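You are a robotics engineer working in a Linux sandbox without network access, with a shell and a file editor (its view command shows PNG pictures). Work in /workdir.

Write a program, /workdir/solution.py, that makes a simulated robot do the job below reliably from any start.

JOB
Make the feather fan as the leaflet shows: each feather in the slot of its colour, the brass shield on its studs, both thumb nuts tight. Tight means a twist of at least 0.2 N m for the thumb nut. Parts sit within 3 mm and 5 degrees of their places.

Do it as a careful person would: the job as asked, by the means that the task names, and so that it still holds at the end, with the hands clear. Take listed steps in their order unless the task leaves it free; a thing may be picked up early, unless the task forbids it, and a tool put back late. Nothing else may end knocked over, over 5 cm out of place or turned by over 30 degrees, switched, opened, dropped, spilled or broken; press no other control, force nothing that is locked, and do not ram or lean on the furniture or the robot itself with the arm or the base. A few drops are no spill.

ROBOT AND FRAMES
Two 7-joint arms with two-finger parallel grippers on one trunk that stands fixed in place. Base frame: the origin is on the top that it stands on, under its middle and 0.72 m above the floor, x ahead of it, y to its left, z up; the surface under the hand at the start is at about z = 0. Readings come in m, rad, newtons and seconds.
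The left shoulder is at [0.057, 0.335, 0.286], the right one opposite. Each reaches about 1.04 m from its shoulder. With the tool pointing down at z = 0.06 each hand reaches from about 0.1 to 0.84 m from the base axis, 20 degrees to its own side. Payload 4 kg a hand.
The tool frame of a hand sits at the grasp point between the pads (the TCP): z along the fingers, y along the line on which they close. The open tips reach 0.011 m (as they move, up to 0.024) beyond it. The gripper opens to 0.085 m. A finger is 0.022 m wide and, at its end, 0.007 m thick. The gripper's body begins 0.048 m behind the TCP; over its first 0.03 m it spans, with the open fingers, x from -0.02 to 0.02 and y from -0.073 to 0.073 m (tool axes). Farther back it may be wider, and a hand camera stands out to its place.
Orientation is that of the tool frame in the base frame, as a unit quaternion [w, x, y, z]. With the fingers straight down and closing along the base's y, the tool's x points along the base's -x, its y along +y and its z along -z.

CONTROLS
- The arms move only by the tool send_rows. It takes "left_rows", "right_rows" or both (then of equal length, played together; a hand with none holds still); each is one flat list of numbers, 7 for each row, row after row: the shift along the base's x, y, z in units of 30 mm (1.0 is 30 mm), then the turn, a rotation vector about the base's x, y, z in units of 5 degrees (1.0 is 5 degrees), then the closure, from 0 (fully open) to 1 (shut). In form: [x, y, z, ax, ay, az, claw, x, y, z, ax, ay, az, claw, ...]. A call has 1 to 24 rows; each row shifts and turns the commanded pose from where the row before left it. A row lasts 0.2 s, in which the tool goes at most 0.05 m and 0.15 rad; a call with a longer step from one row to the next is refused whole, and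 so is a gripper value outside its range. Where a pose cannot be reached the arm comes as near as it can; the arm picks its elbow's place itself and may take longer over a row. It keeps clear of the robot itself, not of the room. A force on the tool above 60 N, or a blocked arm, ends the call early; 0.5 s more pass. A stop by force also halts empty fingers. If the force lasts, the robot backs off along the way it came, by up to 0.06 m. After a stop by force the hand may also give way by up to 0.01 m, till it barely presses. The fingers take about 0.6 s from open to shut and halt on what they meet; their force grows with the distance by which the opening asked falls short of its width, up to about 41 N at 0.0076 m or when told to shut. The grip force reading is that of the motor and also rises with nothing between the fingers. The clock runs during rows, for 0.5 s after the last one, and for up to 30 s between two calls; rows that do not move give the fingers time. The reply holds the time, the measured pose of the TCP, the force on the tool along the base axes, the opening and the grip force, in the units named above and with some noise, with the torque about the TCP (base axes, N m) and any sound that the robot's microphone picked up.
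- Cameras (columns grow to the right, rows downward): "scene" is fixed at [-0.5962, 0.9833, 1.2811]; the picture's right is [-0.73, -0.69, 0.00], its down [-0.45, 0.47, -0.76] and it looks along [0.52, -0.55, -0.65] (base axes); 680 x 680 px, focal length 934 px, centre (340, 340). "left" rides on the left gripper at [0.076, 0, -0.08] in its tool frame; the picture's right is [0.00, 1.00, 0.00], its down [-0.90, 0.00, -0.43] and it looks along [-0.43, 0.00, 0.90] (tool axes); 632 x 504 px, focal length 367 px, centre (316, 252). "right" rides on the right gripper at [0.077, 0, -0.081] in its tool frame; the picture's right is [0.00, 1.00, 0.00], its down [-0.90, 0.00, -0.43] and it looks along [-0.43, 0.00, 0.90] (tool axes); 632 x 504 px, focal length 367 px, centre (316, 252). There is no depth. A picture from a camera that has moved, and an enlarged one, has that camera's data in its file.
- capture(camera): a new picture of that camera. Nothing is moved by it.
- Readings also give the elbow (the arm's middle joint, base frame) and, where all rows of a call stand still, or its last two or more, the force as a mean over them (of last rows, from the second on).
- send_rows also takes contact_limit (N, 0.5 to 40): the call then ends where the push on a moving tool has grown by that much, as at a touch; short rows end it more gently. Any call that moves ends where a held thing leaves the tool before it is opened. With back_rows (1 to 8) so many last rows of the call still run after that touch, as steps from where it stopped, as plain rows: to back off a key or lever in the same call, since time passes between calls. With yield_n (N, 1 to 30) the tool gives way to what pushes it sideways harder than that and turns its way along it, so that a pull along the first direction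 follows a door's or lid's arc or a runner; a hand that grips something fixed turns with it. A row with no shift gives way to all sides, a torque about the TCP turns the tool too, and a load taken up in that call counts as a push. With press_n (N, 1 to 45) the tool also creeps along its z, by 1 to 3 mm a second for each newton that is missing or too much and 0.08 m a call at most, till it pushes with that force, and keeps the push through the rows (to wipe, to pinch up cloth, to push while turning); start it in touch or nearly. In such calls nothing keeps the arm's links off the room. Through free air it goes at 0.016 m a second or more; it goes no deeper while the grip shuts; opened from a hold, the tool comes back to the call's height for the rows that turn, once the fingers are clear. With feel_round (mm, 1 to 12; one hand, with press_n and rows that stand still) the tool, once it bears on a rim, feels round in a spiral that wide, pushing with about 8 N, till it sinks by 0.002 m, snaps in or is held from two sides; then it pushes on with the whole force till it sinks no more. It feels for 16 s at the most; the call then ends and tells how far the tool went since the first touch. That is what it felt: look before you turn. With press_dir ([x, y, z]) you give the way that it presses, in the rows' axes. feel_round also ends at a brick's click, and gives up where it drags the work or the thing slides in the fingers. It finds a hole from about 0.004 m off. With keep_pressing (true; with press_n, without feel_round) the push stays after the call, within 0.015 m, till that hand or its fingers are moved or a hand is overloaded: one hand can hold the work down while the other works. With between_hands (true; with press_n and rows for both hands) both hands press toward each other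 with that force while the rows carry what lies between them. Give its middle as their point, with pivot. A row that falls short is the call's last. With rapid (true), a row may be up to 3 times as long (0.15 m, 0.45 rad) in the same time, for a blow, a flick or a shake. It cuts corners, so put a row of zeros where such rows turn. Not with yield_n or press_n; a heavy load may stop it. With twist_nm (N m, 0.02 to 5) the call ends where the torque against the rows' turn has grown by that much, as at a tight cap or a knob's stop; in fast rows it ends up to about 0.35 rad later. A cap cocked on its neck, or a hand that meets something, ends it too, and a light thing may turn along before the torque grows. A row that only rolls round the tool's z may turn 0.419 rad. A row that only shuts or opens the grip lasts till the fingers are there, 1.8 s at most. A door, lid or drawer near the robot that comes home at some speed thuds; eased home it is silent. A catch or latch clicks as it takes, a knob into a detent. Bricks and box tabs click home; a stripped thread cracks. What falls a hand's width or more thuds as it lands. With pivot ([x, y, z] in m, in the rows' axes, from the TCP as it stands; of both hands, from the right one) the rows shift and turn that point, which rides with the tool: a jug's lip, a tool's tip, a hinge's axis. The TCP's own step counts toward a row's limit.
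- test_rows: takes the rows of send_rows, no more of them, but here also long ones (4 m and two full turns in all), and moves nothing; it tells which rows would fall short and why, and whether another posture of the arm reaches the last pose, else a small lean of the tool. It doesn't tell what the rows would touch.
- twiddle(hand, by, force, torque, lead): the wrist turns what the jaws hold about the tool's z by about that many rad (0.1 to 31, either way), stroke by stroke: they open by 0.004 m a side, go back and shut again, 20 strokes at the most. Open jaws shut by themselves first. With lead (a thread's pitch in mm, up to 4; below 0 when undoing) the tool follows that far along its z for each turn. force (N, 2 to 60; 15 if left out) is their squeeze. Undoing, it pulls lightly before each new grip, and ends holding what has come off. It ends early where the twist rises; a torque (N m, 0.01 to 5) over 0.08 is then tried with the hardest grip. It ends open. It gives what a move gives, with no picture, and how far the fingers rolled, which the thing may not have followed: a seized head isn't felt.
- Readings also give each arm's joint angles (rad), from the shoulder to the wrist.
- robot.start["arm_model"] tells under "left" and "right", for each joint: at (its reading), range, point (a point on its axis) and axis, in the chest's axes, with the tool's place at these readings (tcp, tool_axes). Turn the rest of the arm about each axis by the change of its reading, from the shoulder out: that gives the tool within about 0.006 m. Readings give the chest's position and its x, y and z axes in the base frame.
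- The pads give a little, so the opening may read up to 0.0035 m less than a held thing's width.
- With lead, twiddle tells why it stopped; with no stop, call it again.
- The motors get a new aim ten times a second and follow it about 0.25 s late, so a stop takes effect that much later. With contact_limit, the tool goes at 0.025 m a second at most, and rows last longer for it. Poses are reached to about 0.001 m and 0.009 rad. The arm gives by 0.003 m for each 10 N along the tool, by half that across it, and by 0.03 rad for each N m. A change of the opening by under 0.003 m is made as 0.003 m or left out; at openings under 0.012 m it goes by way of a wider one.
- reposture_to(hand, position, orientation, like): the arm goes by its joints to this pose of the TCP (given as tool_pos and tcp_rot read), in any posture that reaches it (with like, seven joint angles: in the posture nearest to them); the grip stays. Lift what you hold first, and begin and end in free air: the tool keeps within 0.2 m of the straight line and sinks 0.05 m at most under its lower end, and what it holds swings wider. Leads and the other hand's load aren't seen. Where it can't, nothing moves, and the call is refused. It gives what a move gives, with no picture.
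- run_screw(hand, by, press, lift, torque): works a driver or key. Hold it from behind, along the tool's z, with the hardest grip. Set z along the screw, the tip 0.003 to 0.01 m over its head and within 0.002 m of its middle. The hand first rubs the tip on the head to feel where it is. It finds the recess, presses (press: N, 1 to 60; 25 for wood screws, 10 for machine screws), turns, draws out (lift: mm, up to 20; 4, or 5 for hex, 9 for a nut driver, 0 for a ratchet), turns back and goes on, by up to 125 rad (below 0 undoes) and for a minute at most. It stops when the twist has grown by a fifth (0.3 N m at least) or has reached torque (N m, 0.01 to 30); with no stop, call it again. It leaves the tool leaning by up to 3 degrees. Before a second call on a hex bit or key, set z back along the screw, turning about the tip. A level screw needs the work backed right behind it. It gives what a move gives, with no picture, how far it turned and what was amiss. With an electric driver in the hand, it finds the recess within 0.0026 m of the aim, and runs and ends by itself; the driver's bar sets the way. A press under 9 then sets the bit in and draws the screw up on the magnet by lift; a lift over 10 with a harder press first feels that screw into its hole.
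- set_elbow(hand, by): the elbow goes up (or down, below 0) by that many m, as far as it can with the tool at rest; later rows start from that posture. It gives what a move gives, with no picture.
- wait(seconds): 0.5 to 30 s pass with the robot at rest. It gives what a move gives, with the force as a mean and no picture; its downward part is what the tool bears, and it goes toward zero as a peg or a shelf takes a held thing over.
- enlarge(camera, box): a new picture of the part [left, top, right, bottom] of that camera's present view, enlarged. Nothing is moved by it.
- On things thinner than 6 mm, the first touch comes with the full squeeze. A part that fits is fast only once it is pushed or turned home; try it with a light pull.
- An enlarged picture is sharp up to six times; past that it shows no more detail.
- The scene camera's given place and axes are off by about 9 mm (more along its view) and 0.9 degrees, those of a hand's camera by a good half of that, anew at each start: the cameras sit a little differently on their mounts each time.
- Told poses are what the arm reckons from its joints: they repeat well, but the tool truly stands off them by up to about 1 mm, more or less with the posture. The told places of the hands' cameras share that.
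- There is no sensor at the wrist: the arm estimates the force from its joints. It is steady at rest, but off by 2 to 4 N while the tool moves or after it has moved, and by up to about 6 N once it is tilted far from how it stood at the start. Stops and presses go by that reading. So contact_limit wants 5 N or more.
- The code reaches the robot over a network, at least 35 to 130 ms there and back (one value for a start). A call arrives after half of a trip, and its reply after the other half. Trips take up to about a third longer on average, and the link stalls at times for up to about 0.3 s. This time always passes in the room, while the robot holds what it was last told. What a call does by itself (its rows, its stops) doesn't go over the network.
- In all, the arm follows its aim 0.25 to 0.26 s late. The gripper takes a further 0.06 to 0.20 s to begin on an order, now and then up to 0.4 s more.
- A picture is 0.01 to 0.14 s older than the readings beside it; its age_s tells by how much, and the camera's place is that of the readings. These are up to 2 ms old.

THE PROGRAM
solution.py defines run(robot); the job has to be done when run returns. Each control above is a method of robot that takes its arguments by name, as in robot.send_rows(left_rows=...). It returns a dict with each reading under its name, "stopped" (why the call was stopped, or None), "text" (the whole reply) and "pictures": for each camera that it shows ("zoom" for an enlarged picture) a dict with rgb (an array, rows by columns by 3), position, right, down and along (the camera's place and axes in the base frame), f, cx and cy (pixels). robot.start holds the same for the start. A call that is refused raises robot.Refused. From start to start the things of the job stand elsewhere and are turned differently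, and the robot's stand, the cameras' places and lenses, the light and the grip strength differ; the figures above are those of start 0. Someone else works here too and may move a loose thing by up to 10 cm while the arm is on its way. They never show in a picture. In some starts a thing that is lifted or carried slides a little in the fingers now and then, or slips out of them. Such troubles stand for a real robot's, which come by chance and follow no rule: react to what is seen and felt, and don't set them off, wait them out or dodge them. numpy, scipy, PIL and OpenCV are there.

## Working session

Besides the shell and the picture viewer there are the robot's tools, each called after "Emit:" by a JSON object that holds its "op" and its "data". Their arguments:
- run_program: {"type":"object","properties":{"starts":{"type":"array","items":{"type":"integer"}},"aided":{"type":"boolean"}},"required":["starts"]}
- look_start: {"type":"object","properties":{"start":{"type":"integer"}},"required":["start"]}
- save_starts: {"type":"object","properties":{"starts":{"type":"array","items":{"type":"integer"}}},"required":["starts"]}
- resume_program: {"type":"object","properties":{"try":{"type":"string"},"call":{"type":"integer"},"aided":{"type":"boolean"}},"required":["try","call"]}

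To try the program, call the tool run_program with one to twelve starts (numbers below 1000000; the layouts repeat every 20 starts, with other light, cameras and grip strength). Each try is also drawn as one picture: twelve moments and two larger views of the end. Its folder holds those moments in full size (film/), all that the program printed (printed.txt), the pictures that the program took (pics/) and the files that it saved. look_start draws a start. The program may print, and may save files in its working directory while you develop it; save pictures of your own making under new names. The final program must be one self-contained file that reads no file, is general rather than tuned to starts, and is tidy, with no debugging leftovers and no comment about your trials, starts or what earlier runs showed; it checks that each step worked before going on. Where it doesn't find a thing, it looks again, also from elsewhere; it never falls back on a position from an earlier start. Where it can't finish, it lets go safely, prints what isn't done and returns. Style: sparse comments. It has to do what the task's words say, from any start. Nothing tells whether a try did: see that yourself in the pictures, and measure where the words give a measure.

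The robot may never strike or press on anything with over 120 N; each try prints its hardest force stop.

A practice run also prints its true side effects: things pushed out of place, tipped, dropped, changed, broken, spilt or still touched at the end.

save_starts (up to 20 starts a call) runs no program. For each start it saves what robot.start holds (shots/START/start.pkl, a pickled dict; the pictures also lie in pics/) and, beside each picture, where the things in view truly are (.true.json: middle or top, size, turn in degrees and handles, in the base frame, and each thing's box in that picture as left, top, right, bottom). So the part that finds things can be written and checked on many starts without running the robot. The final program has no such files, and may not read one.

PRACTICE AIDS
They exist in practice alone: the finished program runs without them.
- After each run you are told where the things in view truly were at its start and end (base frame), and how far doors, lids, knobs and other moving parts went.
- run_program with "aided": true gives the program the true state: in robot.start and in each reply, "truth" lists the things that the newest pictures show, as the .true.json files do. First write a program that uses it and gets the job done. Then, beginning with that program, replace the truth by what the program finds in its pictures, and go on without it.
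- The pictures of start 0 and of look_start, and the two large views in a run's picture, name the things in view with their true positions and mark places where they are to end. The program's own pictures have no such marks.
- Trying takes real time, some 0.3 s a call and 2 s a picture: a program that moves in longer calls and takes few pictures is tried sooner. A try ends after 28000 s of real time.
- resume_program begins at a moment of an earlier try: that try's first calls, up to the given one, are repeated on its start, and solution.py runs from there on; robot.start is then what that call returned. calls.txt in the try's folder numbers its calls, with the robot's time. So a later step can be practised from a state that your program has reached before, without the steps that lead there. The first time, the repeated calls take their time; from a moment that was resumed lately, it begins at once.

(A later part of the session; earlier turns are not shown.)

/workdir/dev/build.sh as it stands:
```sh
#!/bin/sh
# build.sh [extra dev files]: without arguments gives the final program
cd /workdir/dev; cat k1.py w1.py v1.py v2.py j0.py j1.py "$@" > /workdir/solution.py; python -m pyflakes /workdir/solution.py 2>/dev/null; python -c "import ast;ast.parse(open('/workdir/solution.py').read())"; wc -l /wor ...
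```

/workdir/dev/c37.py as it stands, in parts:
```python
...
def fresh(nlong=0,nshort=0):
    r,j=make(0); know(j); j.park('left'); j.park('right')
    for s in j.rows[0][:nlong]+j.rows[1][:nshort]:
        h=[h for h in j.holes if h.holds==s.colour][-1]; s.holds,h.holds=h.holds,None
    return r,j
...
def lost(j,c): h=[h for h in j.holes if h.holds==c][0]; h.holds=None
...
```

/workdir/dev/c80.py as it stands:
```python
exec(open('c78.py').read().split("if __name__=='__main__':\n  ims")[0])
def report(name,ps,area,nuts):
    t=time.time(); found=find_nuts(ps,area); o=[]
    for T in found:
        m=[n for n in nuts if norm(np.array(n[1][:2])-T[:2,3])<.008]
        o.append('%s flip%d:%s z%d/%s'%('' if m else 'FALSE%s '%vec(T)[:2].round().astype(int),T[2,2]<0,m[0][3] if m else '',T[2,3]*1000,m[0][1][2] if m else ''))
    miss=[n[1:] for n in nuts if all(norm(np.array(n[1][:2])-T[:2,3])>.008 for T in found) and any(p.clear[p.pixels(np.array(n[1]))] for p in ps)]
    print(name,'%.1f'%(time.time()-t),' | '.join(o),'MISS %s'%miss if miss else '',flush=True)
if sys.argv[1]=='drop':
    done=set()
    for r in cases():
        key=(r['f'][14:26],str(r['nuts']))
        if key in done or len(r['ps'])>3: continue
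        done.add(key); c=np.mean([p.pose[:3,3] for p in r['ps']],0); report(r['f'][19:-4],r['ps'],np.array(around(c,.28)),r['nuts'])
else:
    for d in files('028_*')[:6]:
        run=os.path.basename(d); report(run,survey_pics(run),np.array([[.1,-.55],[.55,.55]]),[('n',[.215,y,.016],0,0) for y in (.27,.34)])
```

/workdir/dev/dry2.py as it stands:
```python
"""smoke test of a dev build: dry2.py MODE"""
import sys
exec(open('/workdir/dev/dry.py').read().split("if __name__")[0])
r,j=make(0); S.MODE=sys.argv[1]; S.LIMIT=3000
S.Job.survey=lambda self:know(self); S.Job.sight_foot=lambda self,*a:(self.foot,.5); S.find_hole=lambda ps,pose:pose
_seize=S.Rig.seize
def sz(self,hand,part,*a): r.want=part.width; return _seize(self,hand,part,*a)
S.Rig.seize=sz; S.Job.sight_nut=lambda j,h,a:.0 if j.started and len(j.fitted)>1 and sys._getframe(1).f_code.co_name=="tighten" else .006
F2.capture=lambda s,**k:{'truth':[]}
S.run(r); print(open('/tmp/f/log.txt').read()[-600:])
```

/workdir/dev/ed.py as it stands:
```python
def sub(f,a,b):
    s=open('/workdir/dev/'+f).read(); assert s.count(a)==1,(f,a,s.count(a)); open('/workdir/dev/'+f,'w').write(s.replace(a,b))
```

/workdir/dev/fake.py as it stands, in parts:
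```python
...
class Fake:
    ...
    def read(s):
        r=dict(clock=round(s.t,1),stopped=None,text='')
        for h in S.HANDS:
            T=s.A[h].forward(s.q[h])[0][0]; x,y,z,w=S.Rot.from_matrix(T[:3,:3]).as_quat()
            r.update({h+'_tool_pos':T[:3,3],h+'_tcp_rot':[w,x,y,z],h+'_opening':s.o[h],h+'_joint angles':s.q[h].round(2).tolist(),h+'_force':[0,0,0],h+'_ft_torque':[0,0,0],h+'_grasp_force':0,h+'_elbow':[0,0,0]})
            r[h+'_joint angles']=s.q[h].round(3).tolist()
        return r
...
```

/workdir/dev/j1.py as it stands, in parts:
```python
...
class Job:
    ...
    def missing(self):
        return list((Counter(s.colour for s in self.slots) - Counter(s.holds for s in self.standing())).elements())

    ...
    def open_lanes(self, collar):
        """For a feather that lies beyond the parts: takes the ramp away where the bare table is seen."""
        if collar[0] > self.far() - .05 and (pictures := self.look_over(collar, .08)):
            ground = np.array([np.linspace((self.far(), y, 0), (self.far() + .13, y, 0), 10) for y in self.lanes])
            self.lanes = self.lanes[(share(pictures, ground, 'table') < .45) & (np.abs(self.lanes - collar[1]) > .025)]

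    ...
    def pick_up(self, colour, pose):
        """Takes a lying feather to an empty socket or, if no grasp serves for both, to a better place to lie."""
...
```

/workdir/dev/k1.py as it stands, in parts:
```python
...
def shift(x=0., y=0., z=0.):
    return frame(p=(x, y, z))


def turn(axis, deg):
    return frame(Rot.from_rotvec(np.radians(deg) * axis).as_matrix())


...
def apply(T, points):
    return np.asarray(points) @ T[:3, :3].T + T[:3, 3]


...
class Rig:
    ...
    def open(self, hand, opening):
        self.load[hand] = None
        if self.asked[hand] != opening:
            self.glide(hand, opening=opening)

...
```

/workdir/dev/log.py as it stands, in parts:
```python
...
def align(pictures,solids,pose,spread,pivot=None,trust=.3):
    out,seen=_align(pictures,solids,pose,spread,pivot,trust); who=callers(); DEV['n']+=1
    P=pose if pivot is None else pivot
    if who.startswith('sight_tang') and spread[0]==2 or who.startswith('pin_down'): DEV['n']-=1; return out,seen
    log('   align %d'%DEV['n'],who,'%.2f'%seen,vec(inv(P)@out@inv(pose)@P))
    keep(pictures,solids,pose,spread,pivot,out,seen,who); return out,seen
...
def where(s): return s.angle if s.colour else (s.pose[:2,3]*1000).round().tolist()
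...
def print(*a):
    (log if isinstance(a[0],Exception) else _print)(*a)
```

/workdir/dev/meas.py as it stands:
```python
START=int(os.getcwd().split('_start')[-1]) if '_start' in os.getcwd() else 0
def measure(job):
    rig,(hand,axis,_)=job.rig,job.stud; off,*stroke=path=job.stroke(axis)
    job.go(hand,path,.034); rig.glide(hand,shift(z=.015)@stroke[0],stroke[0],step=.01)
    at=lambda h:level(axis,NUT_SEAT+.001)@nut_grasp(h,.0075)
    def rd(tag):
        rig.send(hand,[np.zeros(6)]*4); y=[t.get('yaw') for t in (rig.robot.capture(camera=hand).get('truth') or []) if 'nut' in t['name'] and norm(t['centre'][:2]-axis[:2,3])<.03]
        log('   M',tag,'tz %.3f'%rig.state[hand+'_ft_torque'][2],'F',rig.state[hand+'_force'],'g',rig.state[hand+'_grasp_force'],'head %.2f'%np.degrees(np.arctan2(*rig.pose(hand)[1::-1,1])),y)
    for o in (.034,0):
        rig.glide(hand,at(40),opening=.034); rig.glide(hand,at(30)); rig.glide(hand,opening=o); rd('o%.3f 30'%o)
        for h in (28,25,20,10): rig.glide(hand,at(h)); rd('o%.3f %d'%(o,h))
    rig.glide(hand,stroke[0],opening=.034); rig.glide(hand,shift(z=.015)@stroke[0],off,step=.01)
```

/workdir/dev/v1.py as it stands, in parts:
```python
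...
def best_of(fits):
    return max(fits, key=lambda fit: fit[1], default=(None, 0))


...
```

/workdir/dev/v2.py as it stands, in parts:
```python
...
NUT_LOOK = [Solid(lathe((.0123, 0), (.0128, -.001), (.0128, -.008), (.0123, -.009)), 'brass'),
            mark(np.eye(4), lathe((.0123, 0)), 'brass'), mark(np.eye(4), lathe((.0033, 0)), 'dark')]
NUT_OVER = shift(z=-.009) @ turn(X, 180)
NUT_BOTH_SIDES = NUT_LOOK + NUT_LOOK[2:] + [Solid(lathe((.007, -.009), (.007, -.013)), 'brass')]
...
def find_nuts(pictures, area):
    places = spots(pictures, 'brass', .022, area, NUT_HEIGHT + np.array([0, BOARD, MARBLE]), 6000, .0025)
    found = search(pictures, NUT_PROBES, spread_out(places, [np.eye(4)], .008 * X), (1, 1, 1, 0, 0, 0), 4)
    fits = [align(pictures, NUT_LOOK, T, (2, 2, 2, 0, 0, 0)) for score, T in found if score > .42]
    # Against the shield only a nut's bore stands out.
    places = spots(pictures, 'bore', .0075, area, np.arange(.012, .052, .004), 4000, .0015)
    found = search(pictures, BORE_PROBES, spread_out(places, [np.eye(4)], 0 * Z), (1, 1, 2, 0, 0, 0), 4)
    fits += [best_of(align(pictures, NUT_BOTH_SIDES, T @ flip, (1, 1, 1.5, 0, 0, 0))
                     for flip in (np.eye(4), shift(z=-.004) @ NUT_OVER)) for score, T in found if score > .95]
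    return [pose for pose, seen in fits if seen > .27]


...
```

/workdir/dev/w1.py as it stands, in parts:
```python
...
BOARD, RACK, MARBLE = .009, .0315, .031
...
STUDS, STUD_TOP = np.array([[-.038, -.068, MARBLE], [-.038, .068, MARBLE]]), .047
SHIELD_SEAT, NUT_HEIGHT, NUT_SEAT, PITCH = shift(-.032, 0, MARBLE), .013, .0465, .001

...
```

```bash
cd /workdir/dev; timeout 500 python c79.py drop
```

```text
tart103/a0046 0.7 2.9 0.92/0.31 22:180 z19 | FALSE[275  20] 0.84/0.15 26: z33 | FALSE[276 156] 0.76/0.16 155: z8 | FALSE[274 148] 0.69/0.16 154: z28 MISS [([0.219, 0.145, 0.021], -147.0, 90)]
tart106/a0041 0.7 2.9 1.00/0.36 1:180 z20 | 0.98/0.30 24:180 z24 | FALSE[225 155] 0.75/0.19 25: z48 | FALSE[323  73] 0.66/0.24 24: z56 
tart106/a0074 0.7 2.7 1.07/0.38 24:0 z21 | 1.03/0.37 4:0 z22 | FALSE[282  89] 0.79/0.19 152: z39 | FALSE[272  14] 0.79/0.17 155: z24 
tart106/a0096 0.7 3.1 1.02/0.38 2:0 z52 | 1.00/0.28 24:180 z46 | FALSE[292  29] 0.85/0.19 1: z15 | FALSE[289  12] 0.82/0.21 151: z12 
tart107/a0036 0.7 2.8 1.07/0.45 1:0 z11 | FALSE[267 137] 0.84/0.21 25: z16 | FALSE[284  87] 0.81/0.18 153: z38 | 0.81/0.30 28:33 z44 
tart107/a0066 0.7 2.5 1.03/0.41 3:0 z53 | 0.92/0.34 29:33 z46 | FALSE[279 -10] 0.86/0.25 23: z8 | FALSE[268 126] 0.85/0.22 25: z19 
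tart109/a0036 0.6 2.5 1.00/0.33 23:180 z14 | 0.98/0.33 23:180 z22 | FALSE[280  93] 0.69/0.17 0: z52 | FALSE[323  74] 0.69/0.24 154: z41 
tart109/a0058 0.6 2.6 0.91/0.35 23:180 z20 | FALSE[284  76] 0.82/0.21 26: z46 | 0.77/0.22 151:154 z14 | FALSE[290  98] 0.76/0.20 156: z6 
tart109/a0070 0.6 2.4 1.03/0.31 0:0 z20 | 1.02/0.32 0:180 z19 | FALSE[283  82] 0.86/0.21 154: z16 | FALSE[285  85] 0.84/0.23 153: z40 
tart109/a0087 0.6 2.5 1.03/0.32 1:0 z22 | 0.98/0.31 1:0 z22 | FALSE[275 146] 0.82/0.16 25: z38 | FALSE[284  80] 0.81/0.21 158: z16 
tart109/a0109 0.7 2.8 1.06/0.37 1:0 z22 | 1.05/0.30 3:0 z53 | 0.79/0.17 155:0 z0 | FALSE[291  12] 0.78/0.19 153: z11 
tart110/a0036 0.6 2.6 1.02/0.36 1:180 z21 | 0.97/0.34 0:180 z21 | FALSE[275 149] 0.72/0.15 154: z17 | FALSE[308   4] 0.68/0.12 152: z20 
tart110/a0056 0.6 2.3 1.07/0.37 0:0 z22 | 1.07/0.36 0:0 z22 | FALSE[274 151] 0.94/0.14 25: z33 | FALSE[282  81] 0.81/0.20 152: z16 
tart110/a0078 0.6 2.3 1.08/0.33 4:0 z52 | 1.07/0.36 1:0 z21 | FALSE[275 150] 0.90/0.14 26: z34 | FALSE[281  73] 0.83/0.22 154: z34 
tart110/a0087 0.6 2.6 1.08/0.34 2:0 z54 | 1.07/0.36 1:0 z21 | FALSE[274 150] 0.92/0.16 25: z34 | FALSE[283  87] 0.86/0.22 153: z40 
tart110/a0096 0.6 2.8 1.07/0.37 2:0 z52 | 1.02/0.33 23:180 z46 | 0.88/0.21 25:0 z13 | FALSE[281  38] 0.87/0.22 155: z5 
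tart110/a0108 0.6 2.7 1.06/0.33 20:0 z53 | 0.97/0.25 177:180 z35 | FALSE[277  25] 0.86/0.20 23: z3 | FALSE[274 148] 0.84/0.13 26: z35 
tart88/a0037 0.6 2.6 1.02/0.36 1:180 z19 | 1.01/0.36 2:180 z19 | FALSE[282  90] 0.73/0.19 24: z47 | FALSE[305  77] 0.72/0.15 154: z35 
tart88/a0051 0.6 2.7 1.02/0.40 2:180 z19 | 0.95/0.31 176:180 z38 | FALSE[281  91] 0.81/0.19 155: z39 | 0.74/0.24 0:180 z33 
tart88/a0058 0.6 2.8 0.95/0.33 177:180 z39 | FALSE[283  89] 0.83/0.21 156: z35 | 0.80/0.24 1:180 z33 | FALSE[281  26] 0.73/0.19 154: z29 MISS [([0.221, 0.157, 0.021], 93.0, 90)]
tart89/a0032 0.7 2.8 1.06/0.32 2:0 z47 | 1.00/0.33 1:180 z20 | FALSE[284  86] 0.87/0.21 153: z41 | FALSE[281  55] 0.83/0.18 24: z18 
tart89/a0056 0.7 2.3 1.05/0.33 2:0 z45 | 0.86/0.29 177:180 z38 | FALSE[282  22] 0.85/0.21 177: z22 | FALSE[282  35] 0.82/0.23 23: z18 
tart89/a0063 0.6 2.6 1.04/0.27 23:180 z48 | 1.02/0.28 23:180 z52 | FALSE[283  71] 0.88/0.25 154: z31 | FALSE[283  88] 0.82/0.20 153: z38 
tart66/a0042 0.6 2.0 1.06/0.37 1:0 z22 | 0.68/0.39 25:180 z17 | FALSE[228 125] 0.67/0.31 27: z44 | FALSE[260 163] 0.67/0.12 25: z31 
tart66/a0058 0.5 2.3 1.07/0.41 0:0 z23 | FALSE[271  18] 1.03/0.28 1: z53 | FALSE[283  86] 0.86/0.22 154: z40 | FALSE[306  95] 0.84/0.19 24: z48 MISS [([0.231, 0.116, 0.016], -94.0, 180)]
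tart66/a0065 0.6 2.5 1.01/0.39 1:180 z20 | 1.00/0.32 4:180 z52 | FALSE[280  14] 0.79/0.19 152: z-4 | 0.75/0.24 1:180 z35 
tart66/a0072 0.7 2.6 1.06/0.39 0:0 z23 | 0.94/0.32 21:180 z54 | FALSE[283  90] 0.89/0.17 154: z31 | FALSE[277  11] 0.79/0.19 23: z6 
```

```bash
cd /workdir/dev; python - <<'E'
from ed import sub
sub('v2.py', """    fits += [best_of(align(pictures, NUT_BOTH_SIDES, T @ flip, (1, 1, 1.5, 0, 0, 0))
                     for flip in (np.eye(4), shift(z=-.004) @ NUT_OVER)) for score, T in found if score > .95]
    return [pose for pose, seen in fits if seen > .27]
""", """    bores = [align(pictures, NUT_LOOK, T, (1, 1, 2, 0, 0, 0)) for score, T in found if score > .95]
    return [pose for pose, seen in fits if seen > .28] + [pose for pose, seen in bores if seen > .2]
""")
E
./build.sh log.py start.py modes.py e24.py;  timeout 400 python c80.py drop | grep -E "MISS|FALSE|0.041"; cat c77.py; cat e24.py modes.py start.py
```

```text
1928 /workdir/solution.py
tart103/a0046 1.0  flip0:180 z19/0.016 MISS [([0.219, 0.145, 0.021], -147.0, 90)]
tart106/a0096 1.0  flip0:0 z52/0.046 |  flip0:0 z52/0.046 |  flip0:180 z44/0.041 
tart107/a0036 0.9  flip0:0 z11/0.007 |  flip0:0 z11/0.007 MISS [([0.256, 0.14, 0.04], -76.0, 33)]
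tart107/a0066 1.0  flip0:0 z50/0.046 | FALSE[276  -1]  flip0: z25/ |  flip0:0 z52/0.046 MISS [([0.256, 0.14, 0.04], -76.0, 33)]
tart109/a0058 0.9  flip0:180 z19/0.016 MISS [([0.247, -0.093, 0.021], 146.0, 154)]
tart110/a0096 1.0  flip0:0 z50/0.046 |  flip0:180 z46/0.041 |  flip0:0 z52/0.046 |  flip0:180 z45/0.041 
tart110/a0108 1.0  flip0:0 z51/0.046 |  flip0:0 z52/0.046 |  flip0:180 z46/0.041 
tart88/a0058 0.9  MISS [([0.272, 0.017, 0.046], -15.0, 180), ([0.221, 0.157, 0.021], 93.0, 90)]
tart89/a0032 1.1  flip0:180 z19/0.016 |  flip0:0 z46/0.041 |  flip0:180 z20/0.016 
tart89/a0056 0.9  flip0:0 z45/0.041 |  flip0:180 z46/0.046 |  flip0:0 z45/0.041 
tart89/a0063 1.0  flip0:180 z45/0.046 |  flip0:180 z47/0.041 |  flip0:180 z49/0.046 
tart66/a0058 1.0  flip0:0 z23/0.016 |  flip0:0 z23/0.016 | FALSE[271  18]  flip0: z52/ MISS [([0.231, 0.116, 0.016], -94.0, 180)]
tart66/a0072 1.0  flip0:0 z22/0.016 |  flip0:0 z22/0.016 MISS [([0.272, 0.017, 0.046], -55.0, 180)]
exec(open('d0.py').read())
import re
def wide(run,names):
    line=[l for l in open('/workdir/runs/%s/log.txt'%run) if 'SURVEY' in l][0]
    ms=[np.array([float(v) for v in a.split(',')]) for a in re.findall(r'array\(\[([^\]]*)\]\)',line)[:2]]
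    M={h:nudge(np.r_[m[:3]/1000,np.radians(m[3:])]) for h,m in zip(HANDS,ms)}; ps=[]; cast={}
    for f in [f for f in files(run+'/pics/*.png') if '000_' not in f][:6]: cast.setdefault(f[:-4].split('_')[-1],colour_cast(cv2.imread(f)[...,::-1]))
    for n in names:
        f='/workdir/runs/%s/pics/%s.png'%(run,n); d=json.load(open(f[:-3]+'json')); d['rgb']=cv2.imread(f)[...,::-1]; h=n.split('_')[-1]
        p=Picture(d,h,M[h],cast[h]); p.hide(fingers(.085),p.told@inv(CAMERA)); ps.append(p)
    return ps
if __name__=='__main__':
  ps=wide('028_start111',('105_left','107_left','109_left')); far=.53
  for colour in LENGTH:
    t=time.time(); found=find_feather(ps,np.array([[.5,-.3],[.68,.3]]),colour)
    print(colour,round(time.time()-t,1),[('%.2f'%s,*vec(T)[:3].round(),'%.2f'%share(ps,apply(T,vane_edge(colour,.008)),'table'),'%.2f'%align(ps,FEATHERS[colour].look,T,(3,3,3,3,3,12),T@shift(z=.03))[1]) for s,T in found if s>.5])
  lanes=np.linspace(-.6,.6,36); ground=np.array([np.linspace((far,y,0),(far+.13,y,0),10) for y in lanes])
  print(np.c_[lanes,share(ps,ground,'table'),share(ps,ground,'red'),share(ps,ground,'white'),share(ps,ground,'green')][10:31].round(2).T)
RNG=np.random.default_rng(START); DROP=dict(p=0,at=None,last=False,left=99)
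_travel=Rig.travel; _rep=Rig.reposture; _route2=Rig.route
def d_route(self,hand,goal,world):
    r=_route2(self,hand,goal,world); who='deliver' if any(f.name=='deliver' for f in traceback.extract_stack()) else ''
    if r is not None and self.load[hand] and DROP['left']>0 and self.load[hand].width>.01 and not DROP.get('calm') and RNG.random()<DROP['p']:
        qs=np.vstack([self.joints(hand),r]); Q=np.vstack([np.linspace(a,b,20)[1:] for a,b in zip(qs,qs[1:])]); P=self.arms[hand].forward(Q)[0][:,:3,3]
        s=np.r_[0,np.cumsum(norm(np.diff(P,axis=0),axis=1))]; k=int(np.searchsorted(s,RNG.uniform(-.1,1.1)*s[-1]).clip(0,len(s)-1))
        if MODE=='lane':
            ks=np.nonzero((np.abs(P[:,1])>.2)&(P[:,0]>.27)&(P[:,0]<.41))[0]
            if not len(ks) or who!='deliver': return r
            k=int(RNG.choice(ks))
        DROP['left']-=1; DROP['at']=Q[k]; return list(r[:k//19])+[Q[k]]
    return r
def d_rep(self,hand,q,splits=2):
    ok=_rep(self,hand,q,splits)
    if DROP['at'] is not None and q is not None and np.allclose(q,DROP['at']):
        DROP['at']=None; DROP['calm']=True; log('@@ FORCED DROP at',vec(self.pose(hand)@self.load[hand].pose))
        self.robot.send_rows(**{hand+'_rows':[0,0,0,0,0,0,.5]}); r=self.robot.send_rows(**{hand+'_rows':[0,0,0,0,0,0,.5]*4+[0,0,0,0,0,0,1]})
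        self.take_in(r)
    return ok
Rig.route=d_route; Rig.reposture=d_rep
def calm(*a): DROP['calm']=False
wrap(Job,'transfer',calm); wrap(Job,'fetch',None,calm)
def odd(j,r):
    truth={}
    for cam in ('scene',)+HANDS:
        for t in j.rig.robot.capture(camera=cam).get('truth') or []: truth[t['name'],tuple(t['centre'])]=t
    known=[apply(s.feather_pose(),[0,0,(LENGTH[s.holds]-TANG)/2]) for s in j.standing()]
    log('   ODD',[(t['name'],t['centre'],t.get('yaw'),t.get('tilt')) for t in truth.values() if ('feather' in t['name'] and 'leaf' not in t['name'] and min([norm(k-t['centre']) for k in known]+[1])>.012) or (MODE=='brass' and t['name'] in('brass shield','thumb nut')) or ('marble' in t['name'] and norm(np.array(t['centre'][:2])-[.31,.085])>.002)])
wrap(Job,'follow_foot',None,odd)
MODE=MODES.get(START,'natural')
class TooLong(BaseException): pass
_take=Rig.take_in
def d_take(self,reply):
    if reply['clock']>LIMIT: raise TooLong()
    _take(self,reply)
Rig.take_in=d_take
def experiment(robot):
  try:
    if MODE=='natural': return _run(robot)
    job=Job(robot); ok=job.persist(job.survey)
    if MODE in('feathers','lane'):
        DROP.update(p=.3 if MODE=='feathers' else .45); ok=ok and job.persist(job.fill,job.rows[0]) and job.persist(job.fill,job.rows[1])
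    else:
        for slot in job.slots: slot.holds=slot.colour
        for step,p in (((job.fit_shield,),.45),((job.start_nut,0),1),((job.start_nut,1),1)):
            DROP.update(p=p,left=2); ok=ok and job.persist(*step)
    job.persist(job.withdraw); print(MODE,'ok',ok)
  except TooLong: print(MODE,'too long')
LIMIT=2600; MODES={s:'brass' for s in range(103,111)}
START=int(os.getcwd().split('_start')[-1]) if '_start' in os.getcwd() else 0
```

```bash
cd /workdir/dev; cat > c81.py <<'E'
import sys; sys.argv=['x','none']
exec(open('/workdir/dev/c37.py').read())
for x,y,yaw in ((.58,.005,10),(.55,.05,170),(.6,.2,90),(.57,-.02,-80),(.52,.3,40)):
    r,j=fresh(2); lost(j,'red'); t=time.time(); r.want=.0117
    T=shift(x,y,.006)@turn(Z,yaw)@turn(Y,92)@shift(z=-.05)
    S.share=lambda ps,g,paint:(np.where((g[:,0,1]>-.52)&(g[:,0,1]<-.08),0.,1.) if paint=='table' else 1)
    try:
        j.open_lanes(apply(T,.015*Z)); print((x,y,yaw),'lanes',len(j.lanes),j.pick_up('red',T),j.missing(),round(time.time()-t))
    except Mishap as e: print((x,y,yaw),'MISHAP',e)
E
timeout 550 python c81.py 2>&1 | tail -20 &
sleep 1; cd /workdir/dev; wait
```

```text
(0.58, 0.005, 10) lanes 13 True ['red'] 7
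(0.55, 0.05, 170) lanes 13 True [] 3
(0.6, 0.2, 90) lanes 13 True [] 4
(0.57, -0.02, -80) lanes 13 True ['red'] 6
(0.52, 0.3, 40) lanes 13 True [] 5
```

```bash
cd /workdir/dev; timeout 400 python dry2.py natural 2>&1 | tail -5; ./build.sh; cd /workdir; python - <<'E'
import re,ast
src=open('solution.py').read()
t=ast.parse(src)
names=set()
for n in ast.walk(t):
    if isinstance(n,(ast.FunctionDef,ast.ClassDef)): names.add(n.name)
for n in t.body:
    if isinstance(n,ast.Assign):
        for x in ast.walk(n.targets[0]):
            if isinstance(x,ast.Name): names.add(x.id)
    if isinstance(n,(ast.Import,ast.ImportFrom)):
        for a in n.names: names.add((a.asname or a.name))
for n in sorted(names):
    if len(re.findall(r'\b'+n+r'\b',src))<2: print('unused',n)
for a in set(re.findall(r'self\.(\w+)',src)):
    if len(re.findall(r'\b'+a+r'\b',src))<2: print('attr',a)
print(max(len(l) for l in src.split('\n')), sum(len(l)>120 for l in src.split('\n')))
print([l for l in src.split('\n') if 'open(' in l and 'rig.open' not in l and 'def open' not in l])
E
grep -n "#" solution.py
```

```text
1063.8 END 16 blue unseen
1063.8 END 32 yellow unseen
1063.8 END []
1063.8 real 63

1764 /workdir/solution.py
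unused PITCH
unused run
130 32
[]
32:# ---- geometry
97:# ---- the robot's body
394:# ---- the parts, in metres; a feather's frame lies where its tang enters a slot, z along the quill
448:# where a lying feather can be pinched: how far from the collar's middle, how thick it is there, at which tilts
457:# A nut that lies collar up is taken from the side, to be turned over, or else from above, to be moved.
502:# ---- seeing
505:# hue, its tolerance, and the least saturation
577:        # A burnt-out channel is brighter than it reads.
598:                # Where brass mirrors a lamp it has the lamp's colour.
754:# ---- how the parts look
864:    # Against the shield only a nut's bore stands out.
871:# berth: the room it is given when carried; retakes: grasps that serve once it has been laid at the origin;
872:# flips: the ways up that look alike from afar
929:# ---- the order of the moves
1019:# ---- the job
1042:    # -- room to move
1086:    # -- looking
1200:    # -- feathers
1265:                # A feather that has slid down into the socket, or sticks in it, is left there.
1317:            # A tip that touches early lies farther along the camera's line of sight than it seemed.
1399:        # Marble and paper can pass for a white feather.
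1489:                # A push toward the tang is the steadier one: the vane trails behind.
1509:    # -- shield and nuts
1677:    # -- when a step goes wrong
1709:                # A feather that slides off its collar is caught by the quill, its vane flat between the pads.
```

```bash
cd /workdir/dev; python - <<'E'
from ed import sub
sub('w1.py',"SHIELD_SEAT, NUT_HEIGHT, NUT_SEAT, PITCH = shift(-.032, 0, MARBLE), .013, .0465, .001","SHIELD_SEAT, NUT_HEIGHT, NUT_SEAT = shift(-.032, 0, MARBLE), .013, .0465")
E
grep -n PITCH log.py e24.py meas.py; ./build.sh; cp /workdir/solution.py old/solution_029.py; cd /workdir; python -c "import solution"; df -h /workdir | tail -1
```

```text
1764 /workdir/solution.py
/dev/vda        252G   13G   70G  15% /
```

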